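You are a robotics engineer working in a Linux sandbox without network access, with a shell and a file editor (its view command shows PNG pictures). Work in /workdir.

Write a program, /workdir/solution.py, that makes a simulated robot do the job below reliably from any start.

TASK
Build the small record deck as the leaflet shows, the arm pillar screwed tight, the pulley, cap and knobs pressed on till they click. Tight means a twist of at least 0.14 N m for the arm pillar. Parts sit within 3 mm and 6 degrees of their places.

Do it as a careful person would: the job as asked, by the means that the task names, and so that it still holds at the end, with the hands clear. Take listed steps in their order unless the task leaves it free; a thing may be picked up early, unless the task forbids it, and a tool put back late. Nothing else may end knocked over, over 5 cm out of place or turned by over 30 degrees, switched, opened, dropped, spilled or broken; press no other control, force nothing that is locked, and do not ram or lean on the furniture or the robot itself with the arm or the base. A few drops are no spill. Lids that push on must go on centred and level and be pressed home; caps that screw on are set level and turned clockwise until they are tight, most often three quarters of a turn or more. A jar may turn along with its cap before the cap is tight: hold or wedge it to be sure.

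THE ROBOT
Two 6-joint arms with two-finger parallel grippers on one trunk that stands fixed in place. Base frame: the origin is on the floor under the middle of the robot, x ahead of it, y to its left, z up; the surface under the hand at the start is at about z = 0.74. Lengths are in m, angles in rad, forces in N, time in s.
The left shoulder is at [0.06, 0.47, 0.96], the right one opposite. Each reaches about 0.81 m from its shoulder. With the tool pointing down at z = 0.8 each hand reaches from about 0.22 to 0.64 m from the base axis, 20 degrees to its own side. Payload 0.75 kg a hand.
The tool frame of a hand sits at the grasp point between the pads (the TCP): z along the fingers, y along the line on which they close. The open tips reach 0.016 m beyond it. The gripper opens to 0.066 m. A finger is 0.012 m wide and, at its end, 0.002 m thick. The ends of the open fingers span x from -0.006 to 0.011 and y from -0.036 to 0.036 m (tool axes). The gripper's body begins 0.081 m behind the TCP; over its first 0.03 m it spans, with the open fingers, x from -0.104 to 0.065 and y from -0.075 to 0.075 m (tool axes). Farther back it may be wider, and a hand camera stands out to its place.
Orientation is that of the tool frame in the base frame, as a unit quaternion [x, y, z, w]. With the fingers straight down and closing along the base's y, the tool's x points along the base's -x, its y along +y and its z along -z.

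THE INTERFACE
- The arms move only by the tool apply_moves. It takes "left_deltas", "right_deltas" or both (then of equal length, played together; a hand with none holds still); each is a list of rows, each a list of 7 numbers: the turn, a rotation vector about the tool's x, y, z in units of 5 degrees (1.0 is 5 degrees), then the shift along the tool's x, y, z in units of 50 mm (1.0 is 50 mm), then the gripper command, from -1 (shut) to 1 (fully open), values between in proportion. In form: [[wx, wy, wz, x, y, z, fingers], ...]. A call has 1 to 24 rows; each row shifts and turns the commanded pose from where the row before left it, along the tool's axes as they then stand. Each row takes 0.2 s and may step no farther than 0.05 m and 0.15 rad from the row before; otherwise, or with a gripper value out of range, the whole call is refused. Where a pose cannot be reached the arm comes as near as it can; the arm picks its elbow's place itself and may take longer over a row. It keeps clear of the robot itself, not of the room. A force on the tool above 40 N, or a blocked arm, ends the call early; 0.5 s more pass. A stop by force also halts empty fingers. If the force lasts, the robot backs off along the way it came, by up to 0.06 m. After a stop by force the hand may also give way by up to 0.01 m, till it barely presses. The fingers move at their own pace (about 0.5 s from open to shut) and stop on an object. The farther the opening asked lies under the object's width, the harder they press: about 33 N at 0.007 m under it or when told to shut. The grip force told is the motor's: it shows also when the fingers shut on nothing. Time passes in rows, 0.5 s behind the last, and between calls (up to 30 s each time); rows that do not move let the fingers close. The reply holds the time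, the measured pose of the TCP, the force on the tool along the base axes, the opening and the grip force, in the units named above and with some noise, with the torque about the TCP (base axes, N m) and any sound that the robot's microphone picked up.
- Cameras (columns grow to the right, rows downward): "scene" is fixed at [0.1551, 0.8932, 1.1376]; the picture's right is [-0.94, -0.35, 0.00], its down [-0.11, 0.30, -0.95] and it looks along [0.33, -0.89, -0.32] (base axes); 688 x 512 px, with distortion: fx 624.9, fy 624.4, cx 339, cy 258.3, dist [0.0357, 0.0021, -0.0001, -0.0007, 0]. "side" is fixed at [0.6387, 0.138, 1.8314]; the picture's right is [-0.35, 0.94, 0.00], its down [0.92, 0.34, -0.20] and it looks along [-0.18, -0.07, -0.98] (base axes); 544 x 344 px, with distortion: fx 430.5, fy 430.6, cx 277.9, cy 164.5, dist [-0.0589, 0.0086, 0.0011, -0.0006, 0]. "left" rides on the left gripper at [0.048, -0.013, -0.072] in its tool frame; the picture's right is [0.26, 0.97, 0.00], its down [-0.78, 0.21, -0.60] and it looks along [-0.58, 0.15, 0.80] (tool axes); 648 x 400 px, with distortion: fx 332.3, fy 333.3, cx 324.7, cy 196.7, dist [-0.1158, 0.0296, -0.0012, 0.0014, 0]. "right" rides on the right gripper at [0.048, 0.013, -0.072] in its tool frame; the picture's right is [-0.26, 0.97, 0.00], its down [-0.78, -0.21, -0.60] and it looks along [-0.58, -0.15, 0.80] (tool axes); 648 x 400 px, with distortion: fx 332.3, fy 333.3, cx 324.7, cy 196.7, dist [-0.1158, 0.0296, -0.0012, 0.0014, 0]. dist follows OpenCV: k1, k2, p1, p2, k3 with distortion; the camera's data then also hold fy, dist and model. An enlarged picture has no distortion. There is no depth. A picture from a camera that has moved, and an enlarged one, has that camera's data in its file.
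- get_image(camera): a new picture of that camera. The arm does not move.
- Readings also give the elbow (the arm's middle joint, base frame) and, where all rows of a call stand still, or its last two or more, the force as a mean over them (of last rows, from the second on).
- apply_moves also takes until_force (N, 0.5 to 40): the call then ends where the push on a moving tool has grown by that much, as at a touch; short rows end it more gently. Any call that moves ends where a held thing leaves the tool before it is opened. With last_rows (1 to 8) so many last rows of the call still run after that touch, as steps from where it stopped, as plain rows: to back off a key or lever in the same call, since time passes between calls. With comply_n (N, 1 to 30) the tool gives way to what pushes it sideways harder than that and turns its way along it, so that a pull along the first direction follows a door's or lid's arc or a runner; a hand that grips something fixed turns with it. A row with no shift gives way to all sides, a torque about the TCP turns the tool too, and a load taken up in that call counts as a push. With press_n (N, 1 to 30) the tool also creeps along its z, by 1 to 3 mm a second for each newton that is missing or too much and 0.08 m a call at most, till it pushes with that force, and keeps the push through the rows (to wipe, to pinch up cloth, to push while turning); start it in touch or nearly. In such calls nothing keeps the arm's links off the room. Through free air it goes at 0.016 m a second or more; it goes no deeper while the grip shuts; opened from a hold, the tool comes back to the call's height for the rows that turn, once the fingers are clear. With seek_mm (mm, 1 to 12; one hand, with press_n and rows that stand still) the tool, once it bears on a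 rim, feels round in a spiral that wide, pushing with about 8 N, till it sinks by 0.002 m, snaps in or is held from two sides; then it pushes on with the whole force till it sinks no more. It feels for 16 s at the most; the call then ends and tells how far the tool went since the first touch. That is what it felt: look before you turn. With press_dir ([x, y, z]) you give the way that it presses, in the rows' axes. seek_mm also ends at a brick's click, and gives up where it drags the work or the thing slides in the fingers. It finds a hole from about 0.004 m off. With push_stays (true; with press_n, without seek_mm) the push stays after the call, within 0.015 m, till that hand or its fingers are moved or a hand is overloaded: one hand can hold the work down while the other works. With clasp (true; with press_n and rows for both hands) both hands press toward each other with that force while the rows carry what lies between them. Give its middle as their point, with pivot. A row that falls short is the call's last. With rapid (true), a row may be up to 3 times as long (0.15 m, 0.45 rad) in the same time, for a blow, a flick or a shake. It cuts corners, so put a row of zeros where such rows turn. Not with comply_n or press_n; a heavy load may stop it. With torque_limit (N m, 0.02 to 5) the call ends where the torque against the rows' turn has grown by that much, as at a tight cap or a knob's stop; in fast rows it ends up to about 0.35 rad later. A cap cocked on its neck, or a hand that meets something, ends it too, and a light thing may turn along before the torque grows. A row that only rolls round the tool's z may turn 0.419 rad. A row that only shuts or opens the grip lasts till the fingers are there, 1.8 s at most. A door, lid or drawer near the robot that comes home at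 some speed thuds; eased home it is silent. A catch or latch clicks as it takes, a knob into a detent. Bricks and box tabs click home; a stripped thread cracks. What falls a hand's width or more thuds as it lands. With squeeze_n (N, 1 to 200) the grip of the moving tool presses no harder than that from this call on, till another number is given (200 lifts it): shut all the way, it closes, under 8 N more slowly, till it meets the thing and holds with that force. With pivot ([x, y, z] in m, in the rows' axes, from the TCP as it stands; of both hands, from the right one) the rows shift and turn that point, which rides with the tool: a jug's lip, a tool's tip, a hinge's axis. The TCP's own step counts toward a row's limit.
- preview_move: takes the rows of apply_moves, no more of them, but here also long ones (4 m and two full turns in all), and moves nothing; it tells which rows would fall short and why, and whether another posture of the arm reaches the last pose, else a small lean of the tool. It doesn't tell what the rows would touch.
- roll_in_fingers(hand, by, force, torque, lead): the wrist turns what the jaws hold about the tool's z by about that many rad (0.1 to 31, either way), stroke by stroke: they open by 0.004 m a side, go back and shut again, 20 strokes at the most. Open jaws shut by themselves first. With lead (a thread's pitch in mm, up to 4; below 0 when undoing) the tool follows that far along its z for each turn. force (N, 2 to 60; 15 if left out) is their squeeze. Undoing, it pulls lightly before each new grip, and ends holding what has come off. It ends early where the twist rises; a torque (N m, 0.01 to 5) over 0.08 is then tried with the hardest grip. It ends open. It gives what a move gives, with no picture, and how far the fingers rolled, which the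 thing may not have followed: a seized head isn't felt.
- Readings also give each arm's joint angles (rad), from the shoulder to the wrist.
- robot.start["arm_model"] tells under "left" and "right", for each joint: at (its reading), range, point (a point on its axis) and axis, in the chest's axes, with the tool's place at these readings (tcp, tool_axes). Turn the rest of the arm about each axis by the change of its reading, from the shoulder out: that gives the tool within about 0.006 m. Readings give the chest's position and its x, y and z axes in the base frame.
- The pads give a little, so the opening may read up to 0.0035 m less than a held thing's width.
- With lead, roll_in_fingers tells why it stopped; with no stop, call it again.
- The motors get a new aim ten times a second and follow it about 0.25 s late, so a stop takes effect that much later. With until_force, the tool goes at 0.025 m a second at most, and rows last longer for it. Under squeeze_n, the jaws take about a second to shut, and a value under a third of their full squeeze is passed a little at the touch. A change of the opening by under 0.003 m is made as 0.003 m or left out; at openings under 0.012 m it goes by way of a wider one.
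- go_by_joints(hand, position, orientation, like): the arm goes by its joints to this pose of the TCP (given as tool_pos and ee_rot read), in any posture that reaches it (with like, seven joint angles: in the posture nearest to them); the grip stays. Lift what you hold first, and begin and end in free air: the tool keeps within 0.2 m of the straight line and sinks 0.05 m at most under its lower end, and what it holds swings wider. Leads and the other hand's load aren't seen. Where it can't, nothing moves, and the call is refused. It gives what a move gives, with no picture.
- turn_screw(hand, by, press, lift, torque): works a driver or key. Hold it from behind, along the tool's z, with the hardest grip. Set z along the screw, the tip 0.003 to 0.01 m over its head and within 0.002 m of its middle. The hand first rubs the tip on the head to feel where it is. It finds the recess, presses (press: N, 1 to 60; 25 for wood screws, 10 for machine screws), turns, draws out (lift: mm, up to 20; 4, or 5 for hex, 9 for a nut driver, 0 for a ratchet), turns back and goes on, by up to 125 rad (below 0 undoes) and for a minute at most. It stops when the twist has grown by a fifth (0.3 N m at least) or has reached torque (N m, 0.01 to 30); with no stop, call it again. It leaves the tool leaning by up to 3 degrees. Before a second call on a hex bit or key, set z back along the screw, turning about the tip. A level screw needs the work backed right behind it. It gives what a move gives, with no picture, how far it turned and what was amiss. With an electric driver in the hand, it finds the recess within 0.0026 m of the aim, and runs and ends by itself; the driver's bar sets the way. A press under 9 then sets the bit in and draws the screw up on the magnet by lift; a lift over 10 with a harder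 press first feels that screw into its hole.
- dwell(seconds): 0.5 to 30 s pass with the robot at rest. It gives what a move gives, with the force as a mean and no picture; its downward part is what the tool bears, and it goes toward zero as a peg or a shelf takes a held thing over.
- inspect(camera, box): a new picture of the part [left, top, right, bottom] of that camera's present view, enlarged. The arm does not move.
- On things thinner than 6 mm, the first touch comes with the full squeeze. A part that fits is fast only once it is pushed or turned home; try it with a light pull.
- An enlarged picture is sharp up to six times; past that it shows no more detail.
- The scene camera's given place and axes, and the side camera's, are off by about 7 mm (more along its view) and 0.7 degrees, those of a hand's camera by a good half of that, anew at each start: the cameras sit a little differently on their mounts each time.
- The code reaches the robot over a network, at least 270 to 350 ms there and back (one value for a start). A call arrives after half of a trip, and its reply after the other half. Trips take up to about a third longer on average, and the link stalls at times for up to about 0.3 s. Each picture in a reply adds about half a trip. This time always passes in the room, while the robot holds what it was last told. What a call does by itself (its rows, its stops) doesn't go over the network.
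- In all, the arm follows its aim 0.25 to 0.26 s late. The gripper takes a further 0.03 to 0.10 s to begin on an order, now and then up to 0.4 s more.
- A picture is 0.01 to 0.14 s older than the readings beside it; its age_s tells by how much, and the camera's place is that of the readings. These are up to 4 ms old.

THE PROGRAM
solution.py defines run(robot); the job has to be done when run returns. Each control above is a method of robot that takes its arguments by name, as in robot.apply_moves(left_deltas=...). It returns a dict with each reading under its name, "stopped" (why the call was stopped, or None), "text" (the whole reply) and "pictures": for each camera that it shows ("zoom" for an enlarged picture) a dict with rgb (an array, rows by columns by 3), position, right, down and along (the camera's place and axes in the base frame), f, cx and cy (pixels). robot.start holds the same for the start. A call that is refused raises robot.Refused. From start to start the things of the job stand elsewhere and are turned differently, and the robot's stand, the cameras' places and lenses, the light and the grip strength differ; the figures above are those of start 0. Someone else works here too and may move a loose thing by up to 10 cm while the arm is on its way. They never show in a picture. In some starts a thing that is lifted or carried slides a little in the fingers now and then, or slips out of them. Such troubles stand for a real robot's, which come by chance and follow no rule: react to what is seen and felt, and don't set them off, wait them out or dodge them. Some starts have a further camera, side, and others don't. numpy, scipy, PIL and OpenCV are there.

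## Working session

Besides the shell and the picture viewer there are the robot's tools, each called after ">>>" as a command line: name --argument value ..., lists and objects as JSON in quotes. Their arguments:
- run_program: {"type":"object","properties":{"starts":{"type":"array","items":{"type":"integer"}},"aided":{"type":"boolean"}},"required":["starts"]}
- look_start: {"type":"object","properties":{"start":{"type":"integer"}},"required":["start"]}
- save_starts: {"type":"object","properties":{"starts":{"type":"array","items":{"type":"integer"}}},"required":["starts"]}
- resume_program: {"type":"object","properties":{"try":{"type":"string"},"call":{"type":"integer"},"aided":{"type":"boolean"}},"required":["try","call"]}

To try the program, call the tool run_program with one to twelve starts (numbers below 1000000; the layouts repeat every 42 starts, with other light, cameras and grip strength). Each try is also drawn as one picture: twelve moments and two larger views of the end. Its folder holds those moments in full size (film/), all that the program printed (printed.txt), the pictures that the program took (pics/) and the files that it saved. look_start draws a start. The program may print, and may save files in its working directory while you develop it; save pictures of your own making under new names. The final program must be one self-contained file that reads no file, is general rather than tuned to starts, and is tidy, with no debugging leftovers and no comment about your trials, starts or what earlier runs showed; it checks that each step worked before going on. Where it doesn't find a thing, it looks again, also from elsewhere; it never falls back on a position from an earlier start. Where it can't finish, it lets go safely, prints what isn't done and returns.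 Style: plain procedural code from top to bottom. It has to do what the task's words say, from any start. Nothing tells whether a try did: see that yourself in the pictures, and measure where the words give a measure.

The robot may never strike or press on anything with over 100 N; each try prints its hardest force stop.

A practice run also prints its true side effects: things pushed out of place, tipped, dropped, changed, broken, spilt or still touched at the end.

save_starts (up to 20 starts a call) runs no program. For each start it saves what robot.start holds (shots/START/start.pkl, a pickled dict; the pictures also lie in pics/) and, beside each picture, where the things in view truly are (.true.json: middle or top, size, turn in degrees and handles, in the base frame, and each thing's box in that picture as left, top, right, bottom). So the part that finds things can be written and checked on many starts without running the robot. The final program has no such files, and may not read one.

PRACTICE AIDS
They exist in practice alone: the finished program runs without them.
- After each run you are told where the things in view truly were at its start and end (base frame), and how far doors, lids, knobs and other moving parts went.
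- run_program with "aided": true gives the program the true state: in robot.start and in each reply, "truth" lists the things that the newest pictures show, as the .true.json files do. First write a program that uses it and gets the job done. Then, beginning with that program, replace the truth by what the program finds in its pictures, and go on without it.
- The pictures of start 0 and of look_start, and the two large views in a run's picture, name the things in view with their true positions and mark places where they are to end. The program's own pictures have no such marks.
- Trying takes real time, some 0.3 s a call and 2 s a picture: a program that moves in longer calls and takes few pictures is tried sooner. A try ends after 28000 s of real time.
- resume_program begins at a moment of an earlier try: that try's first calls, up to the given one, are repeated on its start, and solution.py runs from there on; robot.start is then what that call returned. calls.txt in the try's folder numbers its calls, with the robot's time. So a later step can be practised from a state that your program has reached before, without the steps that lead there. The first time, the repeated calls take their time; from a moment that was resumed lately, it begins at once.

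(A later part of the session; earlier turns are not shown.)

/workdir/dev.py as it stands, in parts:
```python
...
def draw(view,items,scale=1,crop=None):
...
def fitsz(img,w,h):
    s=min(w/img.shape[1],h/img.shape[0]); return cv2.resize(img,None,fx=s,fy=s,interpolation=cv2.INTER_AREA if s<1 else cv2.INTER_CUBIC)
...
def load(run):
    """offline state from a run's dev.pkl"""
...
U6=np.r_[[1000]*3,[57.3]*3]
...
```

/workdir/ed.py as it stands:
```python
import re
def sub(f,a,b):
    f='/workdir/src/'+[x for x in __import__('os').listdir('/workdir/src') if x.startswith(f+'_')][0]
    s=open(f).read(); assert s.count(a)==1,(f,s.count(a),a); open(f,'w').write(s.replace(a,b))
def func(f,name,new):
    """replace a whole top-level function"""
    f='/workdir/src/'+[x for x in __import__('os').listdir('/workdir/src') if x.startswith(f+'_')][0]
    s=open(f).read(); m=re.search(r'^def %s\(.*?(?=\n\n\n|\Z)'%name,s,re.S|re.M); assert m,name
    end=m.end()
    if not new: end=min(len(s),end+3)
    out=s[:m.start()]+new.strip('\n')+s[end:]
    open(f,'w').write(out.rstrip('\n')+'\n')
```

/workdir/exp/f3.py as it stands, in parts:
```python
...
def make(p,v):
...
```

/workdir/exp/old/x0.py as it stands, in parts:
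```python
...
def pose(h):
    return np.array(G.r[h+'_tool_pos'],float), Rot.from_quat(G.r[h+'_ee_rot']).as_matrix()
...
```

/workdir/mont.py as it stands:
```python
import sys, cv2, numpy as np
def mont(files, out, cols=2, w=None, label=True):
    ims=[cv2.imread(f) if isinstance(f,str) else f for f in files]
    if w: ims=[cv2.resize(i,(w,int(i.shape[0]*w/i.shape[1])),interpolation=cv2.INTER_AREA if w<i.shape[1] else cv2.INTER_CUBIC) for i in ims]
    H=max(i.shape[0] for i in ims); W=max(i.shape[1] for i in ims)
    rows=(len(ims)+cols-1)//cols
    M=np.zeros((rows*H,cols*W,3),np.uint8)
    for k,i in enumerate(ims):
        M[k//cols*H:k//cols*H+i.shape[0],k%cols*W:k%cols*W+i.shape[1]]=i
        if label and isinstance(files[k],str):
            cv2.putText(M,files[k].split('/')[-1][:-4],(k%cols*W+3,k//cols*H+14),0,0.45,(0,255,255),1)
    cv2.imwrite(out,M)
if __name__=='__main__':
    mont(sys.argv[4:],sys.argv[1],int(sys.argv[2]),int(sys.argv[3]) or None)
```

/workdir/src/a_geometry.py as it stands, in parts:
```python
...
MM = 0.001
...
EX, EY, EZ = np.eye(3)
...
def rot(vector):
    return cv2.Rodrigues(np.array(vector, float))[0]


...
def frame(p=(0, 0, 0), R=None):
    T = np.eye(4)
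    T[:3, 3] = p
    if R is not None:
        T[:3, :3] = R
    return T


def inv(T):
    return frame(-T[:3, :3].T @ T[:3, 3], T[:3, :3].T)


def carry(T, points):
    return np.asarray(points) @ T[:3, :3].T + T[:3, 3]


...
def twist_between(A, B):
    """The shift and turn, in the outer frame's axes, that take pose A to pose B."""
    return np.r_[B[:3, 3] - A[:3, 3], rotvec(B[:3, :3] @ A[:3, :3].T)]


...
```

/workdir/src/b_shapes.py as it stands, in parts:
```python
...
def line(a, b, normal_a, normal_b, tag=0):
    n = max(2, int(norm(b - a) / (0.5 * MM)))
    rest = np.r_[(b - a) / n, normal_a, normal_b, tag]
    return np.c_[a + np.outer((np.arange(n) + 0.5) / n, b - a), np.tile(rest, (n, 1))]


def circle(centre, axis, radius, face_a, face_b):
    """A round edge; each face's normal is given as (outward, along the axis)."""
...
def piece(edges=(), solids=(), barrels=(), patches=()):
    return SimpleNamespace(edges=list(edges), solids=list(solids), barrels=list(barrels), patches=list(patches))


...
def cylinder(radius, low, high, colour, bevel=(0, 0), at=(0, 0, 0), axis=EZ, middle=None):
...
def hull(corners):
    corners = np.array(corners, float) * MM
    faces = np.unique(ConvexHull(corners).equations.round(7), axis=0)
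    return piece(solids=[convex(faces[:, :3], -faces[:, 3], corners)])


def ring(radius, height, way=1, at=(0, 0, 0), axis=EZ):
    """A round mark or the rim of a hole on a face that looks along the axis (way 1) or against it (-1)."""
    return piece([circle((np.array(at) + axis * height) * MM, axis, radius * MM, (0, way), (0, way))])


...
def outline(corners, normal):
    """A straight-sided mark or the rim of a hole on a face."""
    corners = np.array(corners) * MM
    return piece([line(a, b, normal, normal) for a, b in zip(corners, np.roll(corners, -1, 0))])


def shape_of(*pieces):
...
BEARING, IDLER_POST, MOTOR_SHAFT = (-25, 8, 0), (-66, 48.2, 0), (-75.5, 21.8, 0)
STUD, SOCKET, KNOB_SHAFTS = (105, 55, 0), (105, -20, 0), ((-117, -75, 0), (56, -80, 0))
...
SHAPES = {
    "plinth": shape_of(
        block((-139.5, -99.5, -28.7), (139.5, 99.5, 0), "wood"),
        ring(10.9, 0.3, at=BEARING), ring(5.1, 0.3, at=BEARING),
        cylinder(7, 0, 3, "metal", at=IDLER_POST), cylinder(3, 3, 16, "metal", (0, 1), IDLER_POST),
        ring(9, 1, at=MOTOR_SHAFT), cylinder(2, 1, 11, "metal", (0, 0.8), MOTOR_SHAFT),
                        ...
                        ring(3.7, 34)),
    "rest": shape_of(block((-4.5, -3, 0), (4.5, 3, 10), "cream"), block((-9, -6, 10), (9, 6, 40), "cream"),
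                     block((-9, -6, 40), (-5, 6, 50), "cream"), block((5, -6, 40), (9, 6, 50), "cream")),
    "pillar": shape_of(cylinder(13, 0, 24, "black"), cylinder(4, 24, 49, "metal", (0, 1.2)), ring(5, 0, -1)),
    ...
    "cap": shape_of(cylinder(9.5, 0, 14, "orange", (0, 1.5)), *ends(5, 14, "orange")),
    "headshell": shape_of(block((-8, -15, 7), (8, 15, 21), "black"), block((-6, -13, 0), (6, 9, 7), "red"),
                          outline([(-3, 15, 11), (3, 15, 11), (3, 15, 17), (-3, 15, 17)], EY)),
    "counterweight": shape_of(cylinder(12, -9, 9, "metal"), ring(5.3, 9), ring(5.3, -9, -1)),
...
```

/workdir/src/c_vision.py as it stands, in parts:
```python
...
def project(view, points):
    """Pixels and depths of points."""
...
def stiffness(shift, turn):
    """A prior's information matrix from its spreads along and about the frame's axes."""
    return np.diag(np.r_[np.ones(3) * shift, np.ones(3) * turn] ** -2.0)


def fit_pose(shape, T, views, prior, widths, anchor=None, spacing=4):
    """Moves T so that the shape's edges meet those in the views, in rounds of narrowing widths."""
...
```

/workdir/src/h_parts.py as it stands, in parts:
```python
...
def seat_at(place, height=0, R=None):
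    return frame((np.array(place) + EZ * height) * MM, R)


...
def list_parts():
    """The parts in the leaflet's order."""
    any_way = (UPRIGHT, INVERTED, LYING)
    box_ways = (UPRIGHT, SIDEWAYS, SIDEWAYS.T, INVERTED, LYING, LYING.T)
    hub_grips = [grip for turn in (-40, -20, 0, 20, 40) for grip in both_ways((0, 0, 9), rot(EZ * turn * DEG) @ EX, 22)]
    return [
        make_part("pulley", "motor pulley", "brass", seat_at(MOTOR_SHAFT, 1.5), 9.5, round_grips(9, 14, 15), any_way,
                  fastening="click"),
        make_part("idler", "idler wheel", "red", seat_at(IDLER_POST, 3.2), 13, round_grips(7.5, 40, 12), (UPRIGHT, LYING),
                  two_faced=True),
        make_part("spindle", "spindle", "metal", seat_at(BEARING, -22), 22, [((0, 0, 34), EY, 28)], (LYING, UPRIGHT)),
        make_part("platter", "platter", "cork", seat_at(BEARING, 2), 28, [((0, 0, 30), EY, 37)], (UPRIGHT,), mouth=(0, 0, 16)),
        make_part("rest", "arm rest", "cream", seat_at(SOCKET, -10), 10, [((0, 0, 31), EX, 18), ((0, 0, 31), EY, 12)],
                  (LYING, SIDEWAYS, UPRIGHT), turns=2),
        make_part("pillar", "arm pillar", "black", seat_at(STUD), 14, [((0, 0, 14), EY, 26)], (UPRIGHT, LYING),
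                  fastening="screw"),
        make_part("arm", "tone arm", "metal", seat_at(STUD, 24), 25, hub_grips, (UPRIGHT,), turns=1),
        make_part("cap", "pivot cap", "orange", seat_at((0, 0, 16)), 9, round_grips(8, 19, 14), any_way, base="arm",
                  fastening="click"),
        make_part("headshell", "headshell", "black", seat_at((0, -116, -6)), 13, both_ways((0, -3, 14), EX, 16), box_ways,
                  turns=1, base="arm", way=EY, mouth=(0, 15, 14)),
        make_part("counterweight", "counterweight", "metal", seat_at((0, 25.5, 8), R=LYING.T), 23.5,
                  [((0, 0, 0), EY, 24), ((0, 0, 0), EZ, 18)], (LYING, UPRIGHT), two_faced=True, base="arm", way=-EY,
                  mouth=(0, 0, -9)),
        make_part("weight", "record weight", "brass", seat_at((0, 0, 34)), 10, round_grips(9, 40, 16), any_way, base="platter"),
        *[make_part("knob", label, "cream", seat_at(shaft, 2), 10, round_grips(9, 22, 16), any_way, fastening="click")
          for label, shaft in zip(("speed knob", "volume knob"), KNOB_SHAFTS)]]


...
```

```bash
cd /workdir; python3 mont.py tmp/a.png 3 600 runs/019_start2/n/{118,121,150}_*.jpg; ./lg 019_start2 6arm zz " close |plinth plinth" | head -90
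```

```text
391 CHECKPOINT 6arm 391
395 #223 examine arm merit 0.54 edge 0.71 n 500 at [473.1 -327.6 772.16] axis [0. 0.01 1.] 
395 #224 plan arm ('right', 10, (0.01), (0.05))
397 #225 measure arm merit 0.54 edge 0.62 n 183 moved [-0.62 -0.6 0.76 -1.25 0.56 -0.06] 
403 #231 closed arm [21.5 0.36 0.15 -1.74]
405 #232 measure arm merit 0.51 edge 0.57 n 235 moved [1.1 -0.05 -2.13 0.6 0.38 -5.43] 
407 #233 measure arm merit 0.60 edge 0.68 n 236 moved [1.03 -0.71 -1.21 -1.04 -2.51 0.61] 
410 #236 measure arm merit 0.56 edge 0.61 n 239 moved [-0.07 0.14 -0.23 0.11 -0.11 0.24] 
412 #239 slide arm [22.5 23.45 0.26 -0.52 -0. 2. 0.7 1.7]
413 #240 slide arm [19. 19.5 0.46 -0.09 -0. -1.2 -1. 1.1]
414 #241 slide arm [13. 13.89 -0.14 -0.15 0. -1.8 -0.6 0.3]
415 #242 slide arm [7. 8.44 -0.22 -0.32 0. -3.8 -1.9 2.5]
416 #243 slide arm [1. 1.72 -0.37 -0.32 0. 1.2 -0.2 3.]
417 #244 slide arm [-3. 1.24 -0.52 -0.22 0. 1.2 -1.6 15.1]
422 #246 measure arm merit 0.55 edge 0.63 n 231 moved [-0.54 0.35 0.97 0.02 0.48 0.18] 
422 #247 seated arm [104.64 54.47 24.97]
422 #248 error arm [0.97 0.64 0.52]
423 CHECKPOINT 7cap 423
427 #249 examine cap merit 0.81 edge 0.83 n 410 at [490.31 -396.8 760.78] axis [-0.01 -0.01 1.] 
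427 #250 plan cap ('right', 0, (0.15), (0.15))
429 #251 measure cap merit 0.76 edge 0.83 n 231 moved [0.48 -0.14 -0.85 -0.27 0.26 -0.] 
434 #256 closed cap [17.8 0.12 -0.92 0.69]
436 #257 measure cap merit 0.75 edge 0.81 n 238 moved [-0.67 -0.12 0.56 -0.27 0.14 -0.03] 
438 #258 measure cap merit 0.74 edge 0.81 n 240 moved [0.08 -0.06 0.08 -0.08 -0.07 0.04] 
439 #259 measure arm merit 0.52 edge 0.65 n 98 moved [0.11 0.2 0.02 -0.01 -0.24 0.4] 
441 #260 measure arm merit 0.46 edge 0.61 n 104 moved [0.02 0.17 0.05 0.01 -0.4 0.21] 
441 #261 measure cap merit 0.41 edge 0.74 n 97 moved [-0.17 0. -0.14 0.01 0. -0.03] 
443 #264 slide cap [6.5 6.97 -0.81 0.86 0. -2.4 -0.4 3.3]
444 #265 slide cap [3. 6.7 -0.83 0.43 0. -3.6 -2.2 7.1]
445 #266 slide cap [-0.5 1.5 -0.63 0.14 0. -0.5 -0.1 6.6]
446 #267 slide cap [-3. 1.32 -0.86 -0.07 0. -0.2 0.1 10.9]
450 #269 measure arm merit 0.51 edge 0.60 n 115 moved [-0.08 -0.08 0.18 0.13 -0.19 0.1] 
451 #270 measure cap merit 0.82 edge 0.89 n 237 moved [0.1 0.13 1.6 -0.13 -0.45 -0.] 
451 #271 seated cap [-0.13 0.09 17.61]
451 #272 error cap [1.61 0.16 0.47]
455 #275 press cap [6. 0.4 0.7 4.6 -1. -0.66 -1.25]
456 ! apply_moves None heard: snap
456 #276 press cap [14. 4.2 1.8 18.6 -0.93 -1.15 -2.43]
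460 #277 measure arm merit 0.48 edge 0.62 n 87 moved [-0.09 0.36 -0.03 -0.14 -0.27 -0.09] 
461 #278 measure cap merit 0.76 edge 0.88 n 237 moved [-0.01 0.06 0.34 0.18 -0.37 -0.] 
461 #279 seated cap [-0.06 -0.01 16.34]
461 #280 error cap [0.34 0.06 0.41]
462 CHECKPOINT 8headshell 462
466 #281 examine headshell merit 0.50 edge 0.70 n 509 at [449.66 -368.31 763.37] axis [0.03 -0. 1.] 
466 #282 plan headshell ('right', 0, (0.09), (0.11))
469 #283 measure headshell merit 0.69 edge 0.75 n 270 moved [0.23 -0.87 -1.89 0.04 -1.73 -0.01] 
475 #289 closed headshell [15.2 0.31 -0.22 -1.43]
477 #290 measure headshell merit 0.55 edge 0.76 n 319 moved [0.17 0.03 0.8 1.23 -0.73 0.12] 
480 #291 measure headshell merit 0.55 edge 0.74 n 317 moved [0.33 -0.15 -0.28 0.61 -0.27 0.02] 
481 #293 measure arm merit 0.56 edge 0.69 n 99 moved [-0.25 0.05 -0.18 0.02 -0.13 -0.51] 
483 #295 measure arm merit 0.55 edge 0.65 n 115 moved [-0.23 0.02 -0.16 -0. -0.22 -0.55] 
483 #296 measure headshell merit 0.53 edge 0.69 n 147 moved [-0.1 -0.02 -0.34 0.11 -0.05 -0.08] 
486 #300 slide headshell [10.5 11.54 0. 0.32 0.94 -6. -3.2 1.9]
487 #301 slide headshell [7. 11.02 0.02 -0.26 2.27 -11.2 -3.1 2.7]
488 #302 slide headshell [3.5 11.1 0.04 -1.05 3.12 -16.5 -3.5 3.7]
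489 ! apply_moves stopped in row 4 (right hand): it sank and bears again, or is held from two sides; the commanded pose is now the measured one the ri
489 #303 seek headshell (array([3.49, 0. , 1.04, 2.59]), array([0.2, 0.6, -0.6]), ['chest axes: [[1.0, 0.0, 0.0], [0.0, 1.0, 0.0], [0.0, 0.0, 1.0]]', 
490 #304 lean headshell [2.37 0. 0.32 1.1 -7.9 -0.3 -3.9]
491 #305 lean headshell [-3.89 -0.01 -0.09 -2.07 -8. -1.3 -5.5]
492 ! apply_moves None 
495 #307 SETBACK headshell the plinth is not where it was
498 #309 SETBACK headshell the plinth is not where it was
501 #311 SETBACK headshell the plinth is not where it was
504 #313 SETBACK headshell the plinth is not where it was
506 CHECKPOINT 9counterweight 506
510 #314 examine counterweight merit 0.69 edge 0.77 n 453 at [510.87 -470.52 765.63] axis [0.98 0.2 0.] 
510 #315 plan counterweight ('right', 90, (0.06), (0.08))
512 #316 measure counterweight merit 0.63 edge 0.79 n 262 moved [0.31 -0.03 0.21 0. -0.01 0.18] 
517 #321 closed counterweight [22.9 -0.16 -0.04 0.45]
519 #322 measure counterweight merit 0.70 edge 0.86 n 309 moved [-0.2 0. -0.19 0.11 -0.27 -0.03] 
521 #323 measure counterweight merit 0.64 edge 0.80 n 310 moved [0.16 0.06 0.04 0.06 0.01 -0.04] 
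522 #325 SETBACK counterweight the plinth is not where it was
524 ! apply_moves None heard: pop
525 #326 measure counterweight merit 0.65 edge 0.82 n 315 moved [-0. 0.03 0.35 -0.03 2.75 0.08] 
526 #328 SETBACK counterweight the plinth is not where it was
527 ! apply_moves None heard: snap
528 ! apply_moves None heard: pop
529 #329 measure counterweight merit 0.65 edge 0.82 n 322 moved [-0.19 -0.12 0.73 -0.01 5.47 1.03] 
530 #331 SETBACK counterweight the plinth is not where it was
531 ! apply_moves None heard: snap
532 ! apply_moves None heard: pop
533 #332 measure counterweight merit 0.64 edge 0.81 n 322 moved [-0.03 -0. 0.2 -0.12 3.6 0.4] 
534 #334 SETBACK counterweight the plinth is not where it was
535 ! apply_moves None heard: snap
```

View /workdir/tmp/a.png

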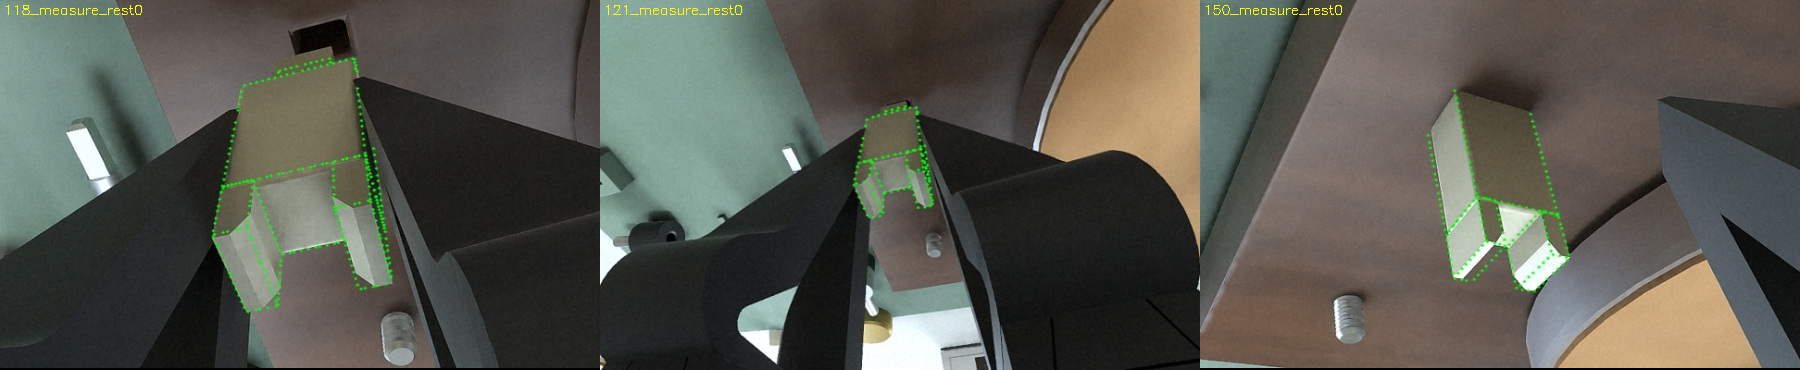

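```bash
cd /workdir; python3 - <<'E'
import cv2,pickle,numpy as np
from mont import mont
def raw(k,run='019_start2',i=0): return cv2.imdecode(pickle.load(open(f'runs/{run}/n/{k:03d}.pkl','rb'))['views'][i]['png'],1)[:,:,::-1].copy()
import glob
f=lambda k: cv2.imread(glob.glob(f'runs/019_start2/n/{k}_*0.jpg')[0])
ims=[f(291),f(295),f(296),f(306),cv2.resize(raw(118)[90:230,20:247],None,fx=2.85,fy=2.85,interpolation=cv2.INTER_CUBIC),raw(150)]
mont(ims,'tmp/a.png',3,648)
E
python3 - <<'E'
import pickle
d=pickle.load(open('/workdir/runs/019_start2/dev.pkl','rb'))
for i in (488,491): print(d['calls'][i][2]['text'].split('\n')[0][:300], [l for l in d['calls'][i][2]['text'].split('\n') if 'reach' in l or 'went' in l])
for i in range(480,496): 
    t=[(x['name'][:6],x['centre'],x['yaw'],x['tilt']) for x in d['calls'][i][2].get('truth',[]) if x['name'] in('headshell','tone arm','deck plinth')]
    print(i+1,d['calls'][i][0],t)
E
```

```text
t: 1035.1 ['the right tool went since the first touch: [0.0077, -0.0018, 0.0007]']
t: 1039.7 ["right hand out of reach, approached as far as the arm can: row 1 (row 1: the arm can't take that pose from this posture; short by 0.0 m and 0.07 rad)"]
481 get_image [('deck p', [0.393, -0.169, 0.776], -90.0, 0), ('tone a', [0.412, -0.274, 0.818], -90.0, 0), ('headsh', [0.315, -0.278, 0.828], 91.0, 1)]
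482 apply_moves [('deck p', [0.393, -0.169, 0.776], -90.0, 0), ('tone a', [0.412, -0.274, 0.818], -90.0, 0), ('headsh', [0.312, -0.274, 0.821], 90.0, 1)]
483 get_image [('deck p', [0.393, -0.169, 0.776], -90.0, 0), ('tone a', [0.412, -0.274, 0.818], -90.0, 0), ('headsh', [0.312, -0.274, 0.821], 90.0, 1)]
484 apply_moves [('deck p', [0.393, -0.169, 0.776], -90.0, 0), ('tone a', [0.412, -0.274, 0.818], -90.0, 0), ('headsh', [0.314, -0.274, 0.817], 90.0, 1)]
485 apply_moves [('deck p', [0.393, -0.169, 0.776], -90.0, 0), ('tone a', [0.412, -0.274, 0.818], -90.0, 0), ('headsh', [0.317, -0.274, 0.818], 90.0, 1)]
486 apply_moves [('deck p', [0.393, -0.169, 0.776], -90.0, 0), ('tone a', [0.413, -0.274, 0.818], -90.0, 0), ('headsh', [0.321, -0.274, 0.817], 90.0, 1)]
487 apply_moves [('deck p', [0.393, -0.169, 0.776], -90.0, 0), ('tone a', [0.413, -0.274, 0.818], -90.0, 1), ('headsh', [0.321, -0.274, 0.815], 90.0, 0)]
488 apply_moves [('deck p', [0.393, -0.169, 0.776], -90.0, 0), ('tone a', [0.413, -0.274, 0.818], -90.0, 1), ('headsh', [0.321, -0.273, 0.815], 90.0, 1)]
489 apply_moves [('deck p', [0.398, -0.171, 0.776], -88.0, 0), ('tone a', [0.42, -0.274, 0.818], -89.0, 0), ('headsh', [0.328, -0.275, 0.815], 90.0, 1)]
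490 apply_moves [('deck p', [0.398, -0.171, 0.776], -87.0, 0), ('tone a', [0.421, -0.274, 0.819], -90.0, 1), ('headsh', [0.329, -0.274, 0.817], 90.0, 1)]
491 apply_moves [('deck p', [0.402, -0.172, 0.776], -86.0, 0), ('tone a', [0.428, -0.274, 0.819], -89.0, 2), ('headsh', [0.336, -0.274, 0.82], 90.0, 2)]
492 apply_moves [('deck p', [0.402, -0.172, 0.776], -86.0, 0), ('tone a', [0.428, -0.276, 0.818], -86.0, 0), ('headsh', [0.35, -0.268, 0.796], 89.0, 0)]
493 apply_moves [('deck p', [0.402, -0.172, 0.776], -86.0, 0), ('tone a', [0.428, -0.276, 0.818], -86.0, 0), ('headsh', [0.35, -0.268, 0.796], 89.0, 0)]
494 apply_moves [('deck p', [0.402, -0.172, 0.776], -86.0, 0), ('tone a', [0.428, -0.276, 0.818], -86.0, 0), ('headsh', [0.35, -0.268, 0.796], 89.0, 0)]
495 get_image [('deck p', [0.402, -0.172, 0.776], -86.0, 0), ('tone a', [0.428, -0.276, 0.818], -86.0, 0), ('headsh', [0.35, -0.268, 0.796], 89.0, 0)]
496 apply_moves [('deck p', [0.402, -0.172, 0.776], -86.0, 0), ('tone a', [0.428, -0.276, 0.818], -86.0, 0), ('headsh', [0.35, -0.268, 0.796], 89.0, 0)]
```

View /workdir/tmp/a.png

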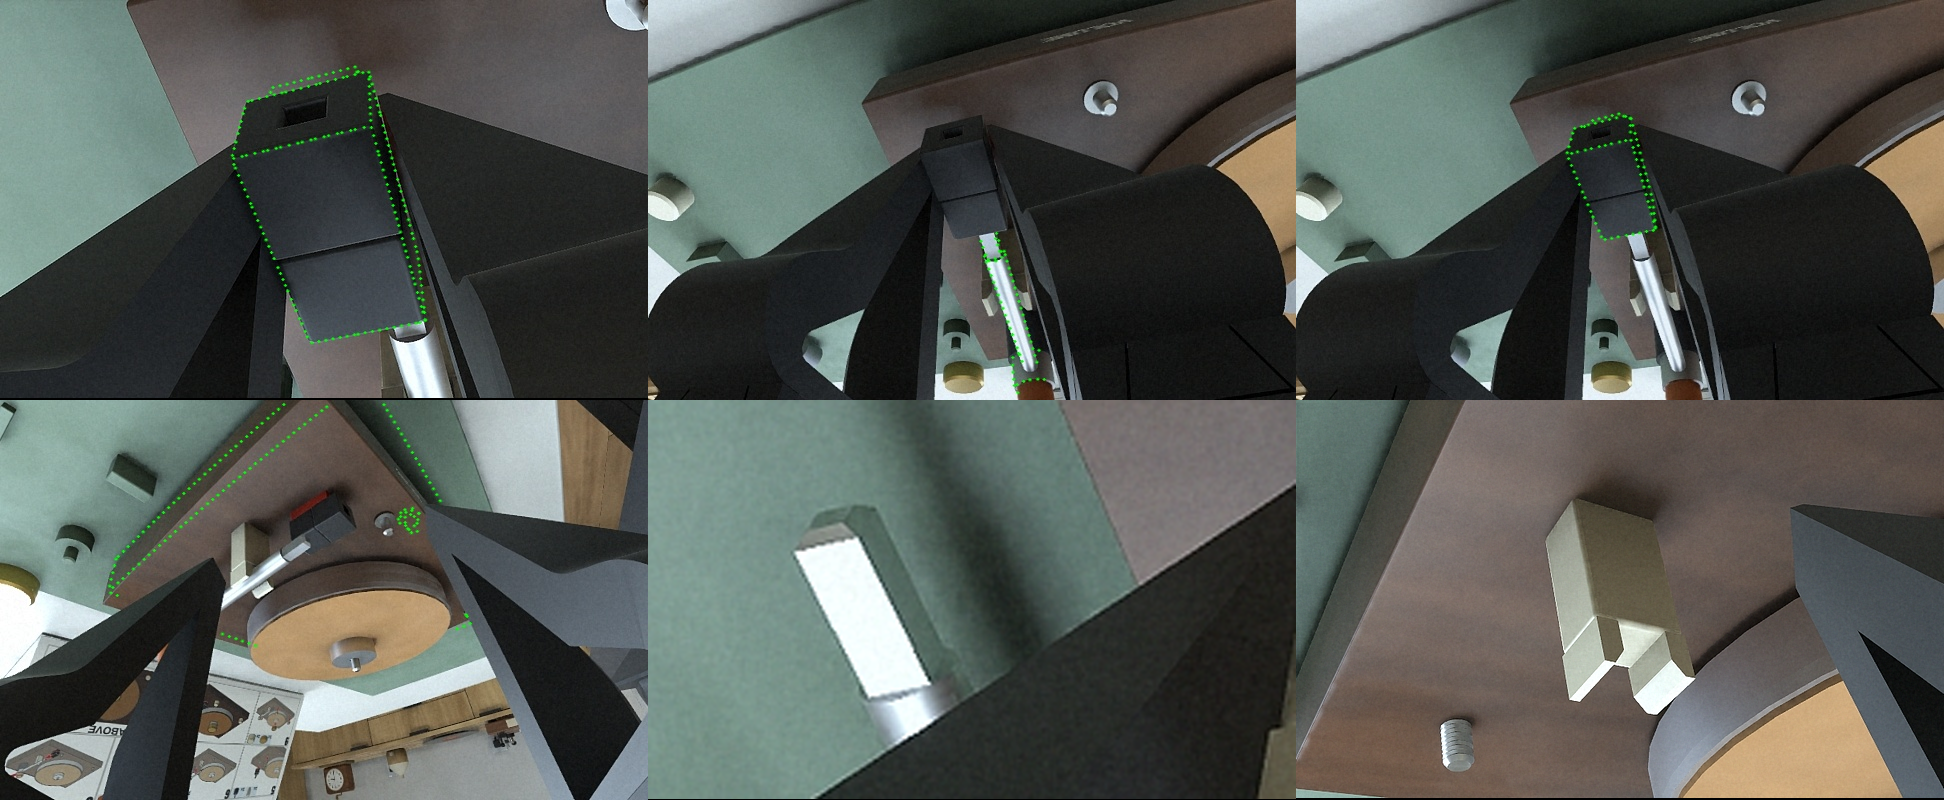

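```bash
cd /workdir; cat >> dev.py <<'E'
def noted(run,k,i=0):
    d=pickle.load(open(f'/workdir/runs/{run}/n/{k:03d}.pkl','rb')); p=dict(d['views'][i]); rgb=cv2.imdecode(p.pop('png'),1)
    p['arm']=SimpleNamespace(green=d['green'],name=p['arm']); return SimpleNamespace(**p,rgb=rgb,levels=[rgb],cache={}),d['pose']
def rectify(view,T,origin,u,v,su,sv,px=10,gamma=0.6):
    a,b=np.meshgrid(np.arange(su[0],su[1],1/px),np.arange(sv[1],sv[0],-1/px))
    P=(np.array(origin)+a[...,None]*u+b[...,None]*v)*MM; pix=project(view,carry(T,P.reshape(-1,3)))[0].reshape(a.shape+(2,))
    im=cv2.remap(view.rgb[:,:,::-1].copy(),pix.astype(np.float32),None,cv2.INTER_CUBIC); im=((im/255.)**gamma*255).astype(np.uint8)
    for x in range(int(np.ceil(su[0]/5))*5,int(su[1])+1,5):
        for y in range(int(np.ceil(sv[0]/5))*5,int(sv[1])+1,5):
            c=(int((x-su[0])*px),int((sv[1]-y)*px)); cv2.circle(im,c,2,(0,0,255) if x==0 or y==0 else (0,255,0),-1)
            if x==int(np.ceil(su[0]/5))*5: cv2.putText(im,str(y),(c[0]+3,c[1]+4),0,.4,(0,255,255))
    return im
E
cat > exp/r1.py <<'E'
from dev import *
ims=[]; R='019_start2'
v,T=noted(R,291); T=T@frame(R=rot(EZ*np.pi))
ims+=[rectify(v,T,(0,0,21),EX,EY,(-15,15),(-20,20)),rectify(v,T,(0,15,0),EX,EZ,(-15,15),(-8,32))]
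for k,i in((281,0),(281,1),(283,0)):
    v,T=noted(R,k,i); T=T@frame(R=rot(EZ*np.pi)); e=carry(inv(T),v.pose[:3,3]); print(k,e)
    ims+=[rectify(v,T,(8*np.sign(e[0])*0.75,0,0),EY,EZ,(-20,20),(-8,32))]
for k,i in((118,0),(150,0),(112,0),(110,0),(110,1)):
    v,T=noted(R,k,i); e=carry(inv(T),v.pose[:3,3]); print(k,e)
    ims+=[rectify(v,T,(0,6*np.sign(e[1]),0),EX,EZ,(-17,17),(-8,55),px=7)]
H=450; ims=[cv2.copyMakeBorder(i,0,H-i.shape[0],0,4,0) for i in ims]
a,b=np.hstack(ims[:5]),np.hstack(ims[5:]); b=cv2.copyMakeBorder(b,0,0,0,a.shape[1]-b.shape[1],0); cv2.imwrite('tmp/a.png',np.vstack([a,b]))
E
./py exp/r1.py
```

```text
281 [-0.091 -0.005  0.138]
281 [-0.028 -0.081  0.141]
283 [0.018 0.053 0.13 ]
118 [-0.014 -0.047  0.113]
150 [ 0.077 -0.095  0.127]
112 [-0.012 -0.046  0.146]
110 [-0.075 -0.048  0.169]
110 [ 0.064 -0.052  0.165]
```

View /workdir/tmp/a.png

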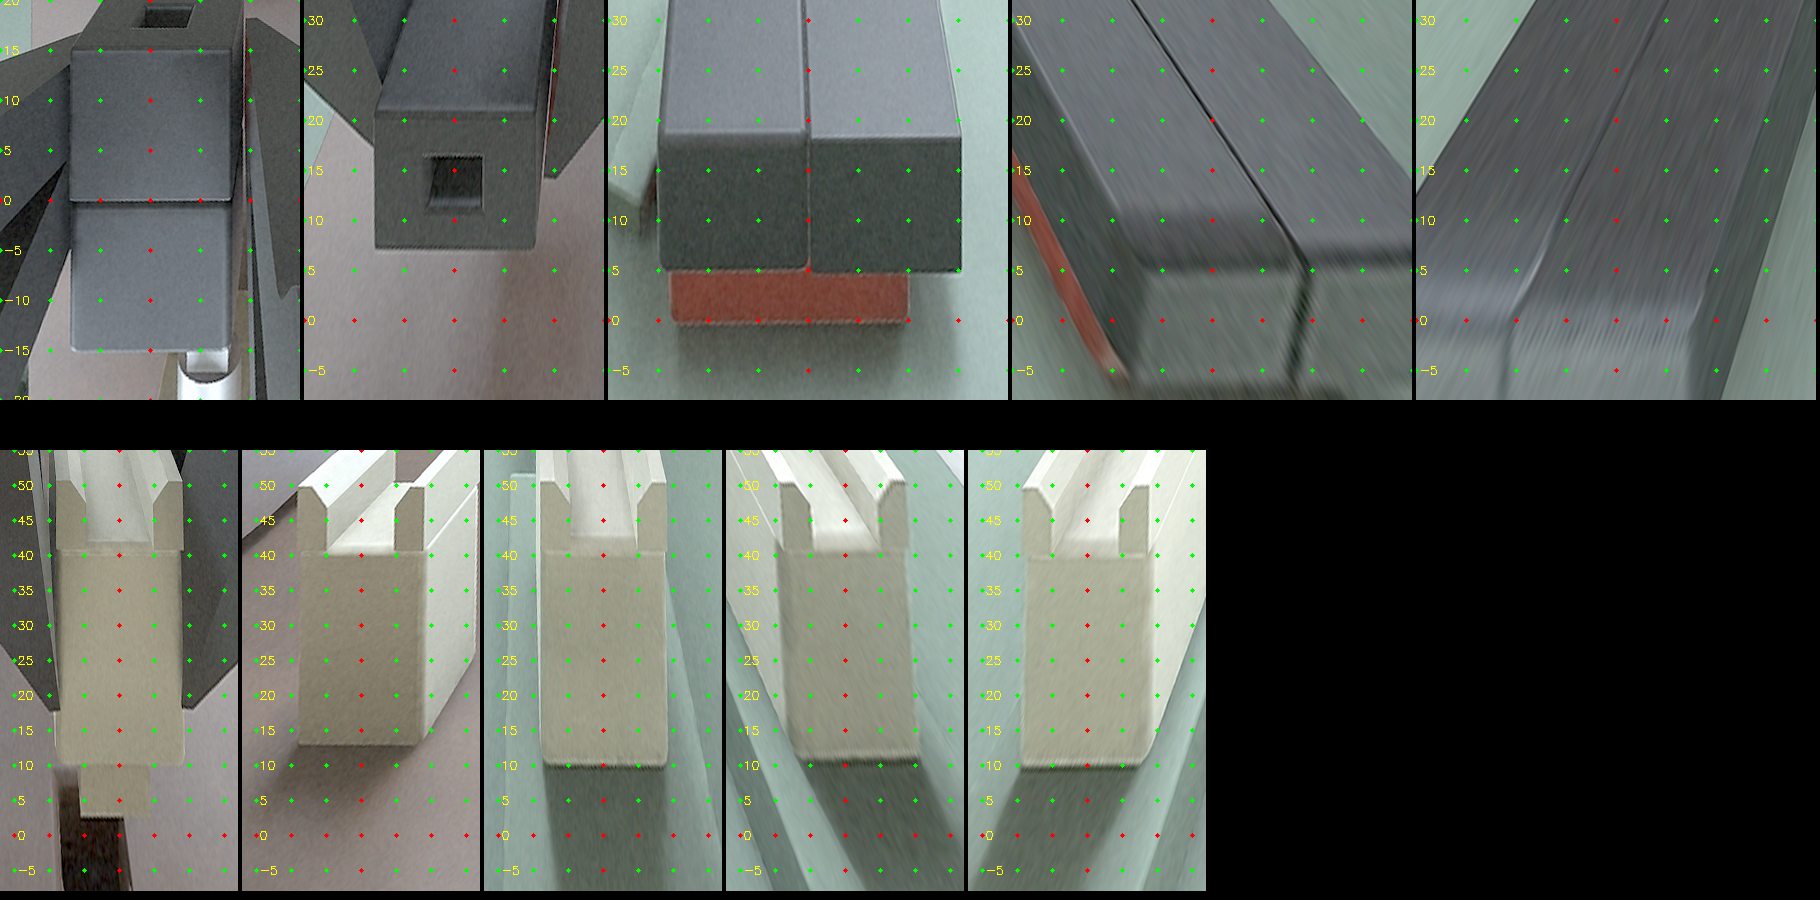

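```bash
cd /workdir; python3 - <<'E'
import sys; sys.path.insert(0,'/workdir')
from ed import *
func('b','block','''
def polyhedron(corners, colour):
    corners = np.array(corners, float) * MM
    solid = hull(corners / MM).solids[0]
    on_face = np.abs(corners @ solid.normals.T - solid.offsets).T < 0.01 * MM
    edges = [line(*corners[on_face[i] & on_face[j]], solid.normals[i], solid.normals[j])
             for i in range(len(on_face)) for j in range(i) if (on_face[i] & on_face[j]).sum() == 2]
    patches = [(0.55 * corners[own].mean(0) + 0.45 * corner, normal, colour)
               for own, normal in zip(on_face, solid.normals) if np.sort(np.ptp(corners[own], axis=0))[1] > 3.5 * MM
               for corner in corners[own]]
    return piece(edges, [solid], patches=patches)


def block(low, high, colour):
    return polyhedron([(x, y, z) for x in (low[0], high[0]) for y in (low[1], high[1]) for z in (low[2], high[2])], colour)
''')
sub('b','''    "rest": shape_of(block((-4.5, -3, 0), (4.5, 3, 10), "cream"), block((-9, -6, 10), (9, 6, 40), "cream"),
                     block((-9, -6, 40), (-5, 6, 50), "cream"), block((5, -6, 40), (9, 6, 50), "cream")),''',
'''    "rest": shape_of(block((-5, -3.5, 0), (5, 3.5, 13), "cream"), block((-9, -6, 13), (9, 6, 40), "cream"),
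                     *[polyhedron([(side * x, y, z) for x, z in ((5, 40), (9, 40), (9, 50), (7, 50), (5, 47)) for y in (-6, 6)],
                                  "cream") for side in (-1, 1)]),''')
sub('b','''block((-6, -13, 0), (6, 9, 7), "red"),
                          outline([(-3, 15, 11), (3, 15, 11), (3, 15, 17), (-3, 15, 17)], EY)),''','''block((-6, -14, 0), (6, 10, 7), "red"),
                          outline([(-2.7, 15, 11.3), (2.7, 15, 11.3), (2.7, 15, 16.7), (-2.7, 15, 16.7)], EY)),''')
sub('h','seat_at(SOCKET, -10), 10,','seat_at(SOCKET, -13), 13,')
sub('h','seat_at(BEARING, 2), 28,','seat_at(BEARING, 4), 26,')
sub('h','seat_at(STUD), 14,','seat_at(STUD, 0.5), 13.5,')
sub('h','seat_at(STUD, 24), 25,','seat_at(STUD, 24.5), 25,')
E
cat > exp/r1.py <<'E'
from dev import *
ims=[]; R='019_start2'
def refit(name,v,T):
    f=fit_pose(SHAPES[name],T,[v],stiffness(3*MM,0.1),np.array([1.5,1,0.7,0.5,0.3,0.3])*MM); print(name,'%.2f'%f.score,twist_between(T,f.pose)*U6,f.pose[:3,2]); return f.pose
for k,i in((118,0),(150,0),(112,0),(110,0)):
    v,T=noted(R,k,i); T=refit('rest',v,T); e=carry(inv(T),v.pose[:3,3])
    ims+=[rectify(v,T,(0,(3.5 if k==118 else 6)*np.sign(e[1]),0),EX,EZ,(-15,15),(-6,55),px=7)]
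arms=[]
for k,i in((223,0),(223,1),(246,0),(233,0)):
    v,T=noted(R,k,i); T=refit('arm',v,T); print(carry(inv(T),v.pose[:3,3])); arms.append(fitsz(draw(v,[(SHAPES['arm'],T)],2,15),930,430))
H=430; pad=lambda i,w=None: cv2.copyMakeBorder(i,0,H-i.shape[0],0,4 if w is None else w-i.shape[1],0)
a=np.hstack([pad(i) for i in ims]); cv2.imwrite('tmp/a.png',np.vstack([np.hstack([pad(a,930),pad(arms[0],930)]),np.hstack([pad(arms[2],930),pad(arms[3],930)])]))
E
./py exp/r1.py
```

```text
rest 0.64 [-1.649  0.298  0.058  0.398  2.255 -0.011] [ 0.037 -0.001  0.999]
rest 0.57 [ 1.596  1.684 -0.979  0.914 -0.62   0.51 ] [-0.029 -0.012  1.   ]
rest 0.69 [-1.275  0.401 -0.081  0.531  1.732  0.126] [-0.013 -0.008  1.   ]
rest 0.61 [-0.531 -1.959 -0.948 -1.793  1.367  0.22 ] [-0.012  0.009  1.   ]
arm 0.68 [ 0.764  0.545 -0.456  2.9   -0.646  0.054] [-0.011 -0.041  0.999]
[-0.036 -0.146  0.187]
arm 0.58 [ 0.036  0.078 -0.514 -1.267 -0.188 -0.051] [-0.003  0.031  0.999]
[ 0.099 -0.1    0.187]
arm 0.65 [-1.804 -0.572  1.131  0.387  0.902  0.571] [ 0.024 -0.007  1.   ]
[ 0.073 -0.184  0.133]
arm 0.68 [ 0.119 -0.13  -0.259 -0.256 -0.132  0.002] [-0.045  0.028  0.999]
[-0.022 -0.026  0.099]
```

View /workdir/tmp/a.png

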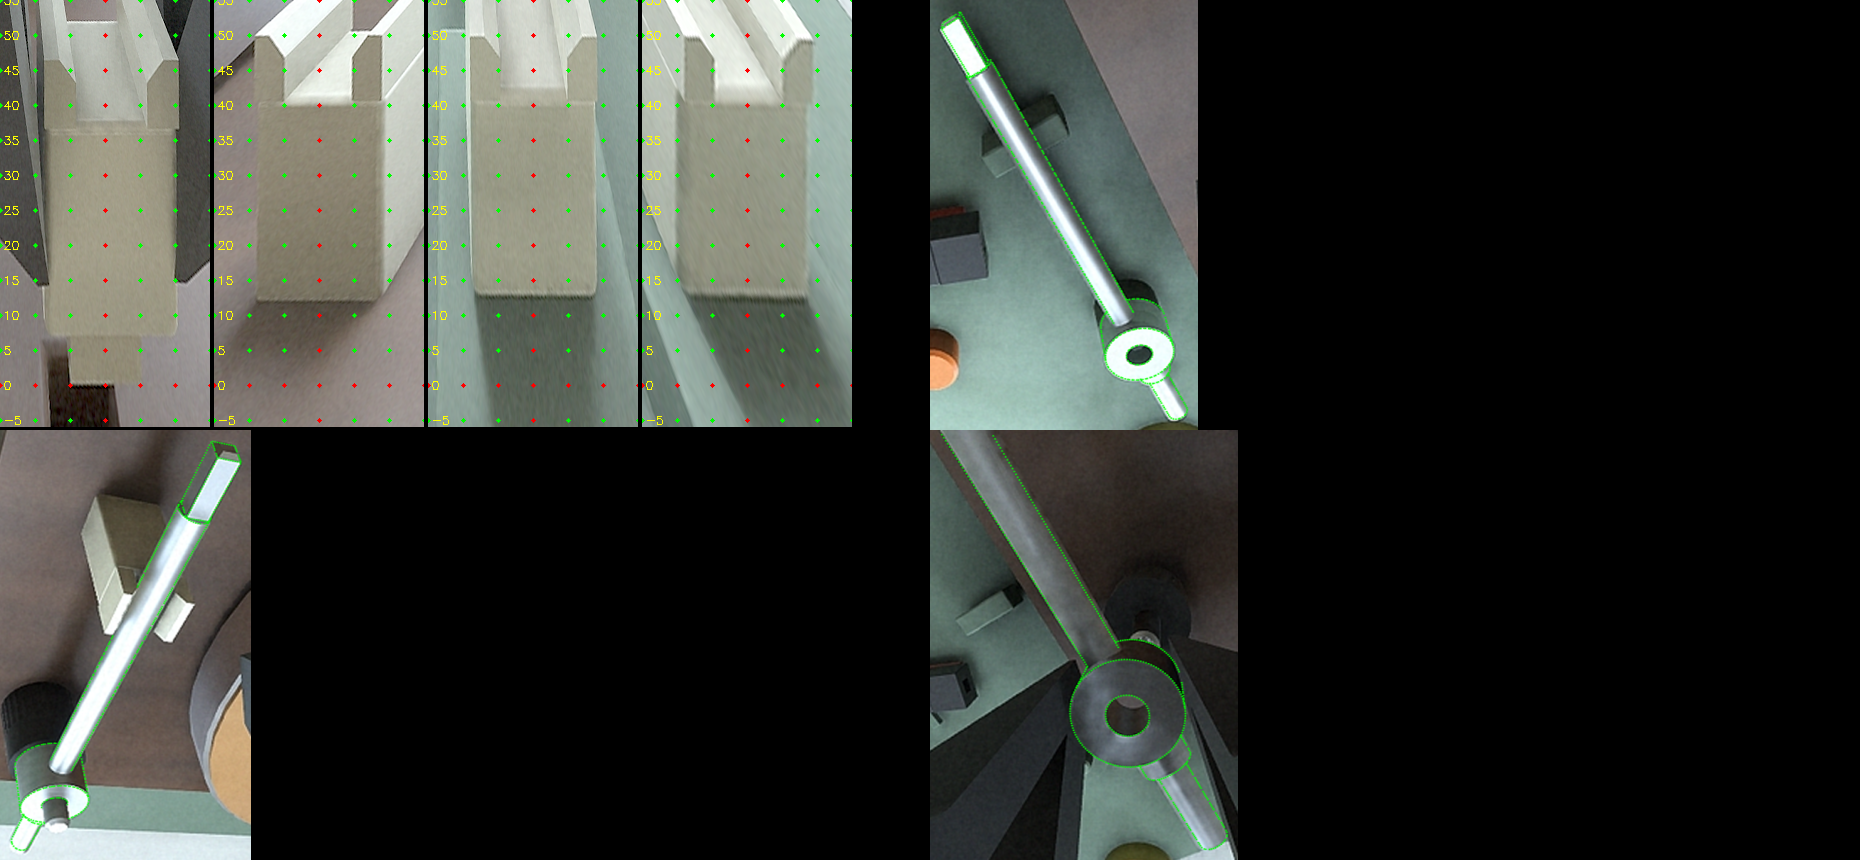

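```bash
cd /workdir; cat > exp/r2.py <<'E'
from dev import *
def views_for(name,runs):
    out=[]
    for R in runs:
        for f in sorted(glob.glob(f'/workdir/runs/{R}/n/*_{name}0.jpg')):
            k=int(os.path.basename(f).split('_')[0]); v,T=noted(R,k)
            if T is not None and v.f>450: out.append((v,T))
    return out
def tune(name,make,p,runs,steps=(0.4,0.2)):
    data=[(v,f.pose) for v,T in views_for(name,runs) for f in [fit_pose(make(p),T,[v],stiffness(2*MM,0.05),np.array([1,0.6,0.4,0.3])*MM)] if f.score>0.5][:16]; print(len(data),'views')
    def score(p):
        s=make(p); return np.mean([fit_pose(s,T,[v],stiffness(1*MM,0.03),np.array([0.4,0.25,0.2])*MM).score for v,T in data])
    best=score(p); print(best)
    for step in steps:
        for k in p:
            for sg in (1,-1):
                while True:
                    q=dict(p); q[k]=round(p[k]+sg*step,2); s=score(q)
                    if s>best+0.0005: best,p=s,q
                    else: break
        print(best,p,flush=True)
def arm(p):
    h,c=p['tip'],p['cut']
    tip=[(x*w,y,8+z*w) for y,w in((-p['tube'],h),(-p['end']+c,h),(-p['end'],h-c)) for x in(-1,1) for z in(-1,1)]
    return shape_of(cylinder(p['hub'], 0, p['hh'], "metal"), ring(p['hole'], p['hh']), cylinder(p['r'], -p['tube'], -10, "metal", at=(0, 0, 8), axis=EY), polyhedron(tip,'metal'),
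       cylinder(p['rc'], 10, p['yc'], "metal", at=(0, 0, 8), axis=EY), cylinder(p['rs'], p['yc'], p['ys'], "metal", (0, p['cs']), (0, 0, 8), EY))
tune('arm',arm,dict(r=3.6,tube=101,tip=2.5,cut=1.2,end=114,rc=5.5,yc=16.5,rs=3.5,ys=40,cs=1,hole=4.2,hub=11,hh=16),['019_start2','019_start8','019_start4'])
E
./py exp/r2.py > tmp/o1.txt 2>&1 & 
W=130 ./lg 019_start4 0pulley 1idler " close |plinth plinth|measure|seated" | head -40; wait; cat tmp/o1.txt
```

```text
72 CHECKPOINT 0pulley 72
77 #1 examine pulley merit 0.70 edge 0.77 n 334 at [374.86 162.95 760.28] axis [0.01 0. 1.] 
77 #2 plan pulley ('left', 25, (0.24), (0.3))
83 #7 closed pulley [12.9 0.54 -0.15 0.68]
94 #16 slide pulley [6.4 6.21 -0.63 0.45 0. -10.2 9.8 1.8]
95 #17 slide pulley [2.71 2.85 -0.81 0.3 0. -7.5 4.7 0.7]
96 #18 slide pulley [-3. -0.2 -1.16 0.65 0. 1.3 -2. 11.]
101 #22 error pulley [1.05 0.18 0.32]
104 #24 press pulley [6. 3. -3.1 7.8 -1.94 1.62 -1.97]
105 #25 press pulley [14. -1.8 1. 15.3 -2.79 2.1 -2.93]
106 #26 press pulley [22. 6.1 -7.5 26.5 -2.85 1.92 -3.15]
107 #27 press pulley [28. 10.8 -10.9 30.3 -2.97 1.79 -3.34]
108 #28 press pulley [33. 10.3 -11.8 31.7 -3.06 1.84 -3.43]
109 #29 press pulley [33. 11.6 -11.8 31.8 -2.84 2.26 -3.62]
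111 #30 SETBACK pulley it has not clicked
115 #34 error pulley [1.07 0.2 0.37]
122 #40 press pulley [6. -0.7 1.3 12.9 -0.51 0.63 -2.39]
123 #41 press pulley [14. 7. -6.2 20.4 -1.54 1.11 -3.07]
124 #42 press pulley [22. 13.5 -12.9 27.6 -1.56 1.06 -3.27]
127 #43 SETBACK pulley it has not clicked
131 #47 error pulley [0.94 0.19 0.3]
136 #51 press pulley [6. -4.1 3.1 6.2 -1.2 1.61 -1.94]
137 #52 press pulley [14. 2.1 -2.6 17.9 -1.3 1.39 -2.64]
138 #53 press pulley [22. 13.4 -12.1 27.9 -1.37 1.21 -2.93]
139 #54 press pulley [28. 10.6 -10.2 30.1 -1.47 1.1 -3.06]
142 #55 SETBACK pulley it has not clicked
146 #59 error pulley [1.1 0.14 0.22]
150 #62 press pulley [6. 0.7 1. 7.3 -1.15 2.14 -1.98]
151 #63 press pulley [14. 7.4 -4.6 17.4 -1.85 2.42 -2.74]
152 #64 press pulley [22. 6.1 -6.2 22.5 -1.87 2.6 -3.13]
153 #65 press pulley [28. 17.5 -15.8 31.3 -1.88 2.08 -3.34]
156 #66 SETBACK pulley it has not clicked
2 views
0.6158201179697089
0.7566597991330155 {'r': 4.0, 'tube': 99.8, 'tip': 2.5, 'cut': 1.2, 'end': 114, 'rc': 5.5, 'yc': 16.5, 'rs': 3.9, 'ys': 39.6, 'cs': 1, 'hole': 4.2, 'hub': 11, 'hh': 16}
0.7596200654435108 {'r': 4.0, 'tube': 99.8, 'tip': 2.5, 'cut': 1.2, 'end': 113.8, 'rc': 5.7, 'yc': 16.5, 'rs': 3.9, 'ys': 39.6, 'cs': 1, 'hole': 4.2, 'hub': 11, 'hh': 16}
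```

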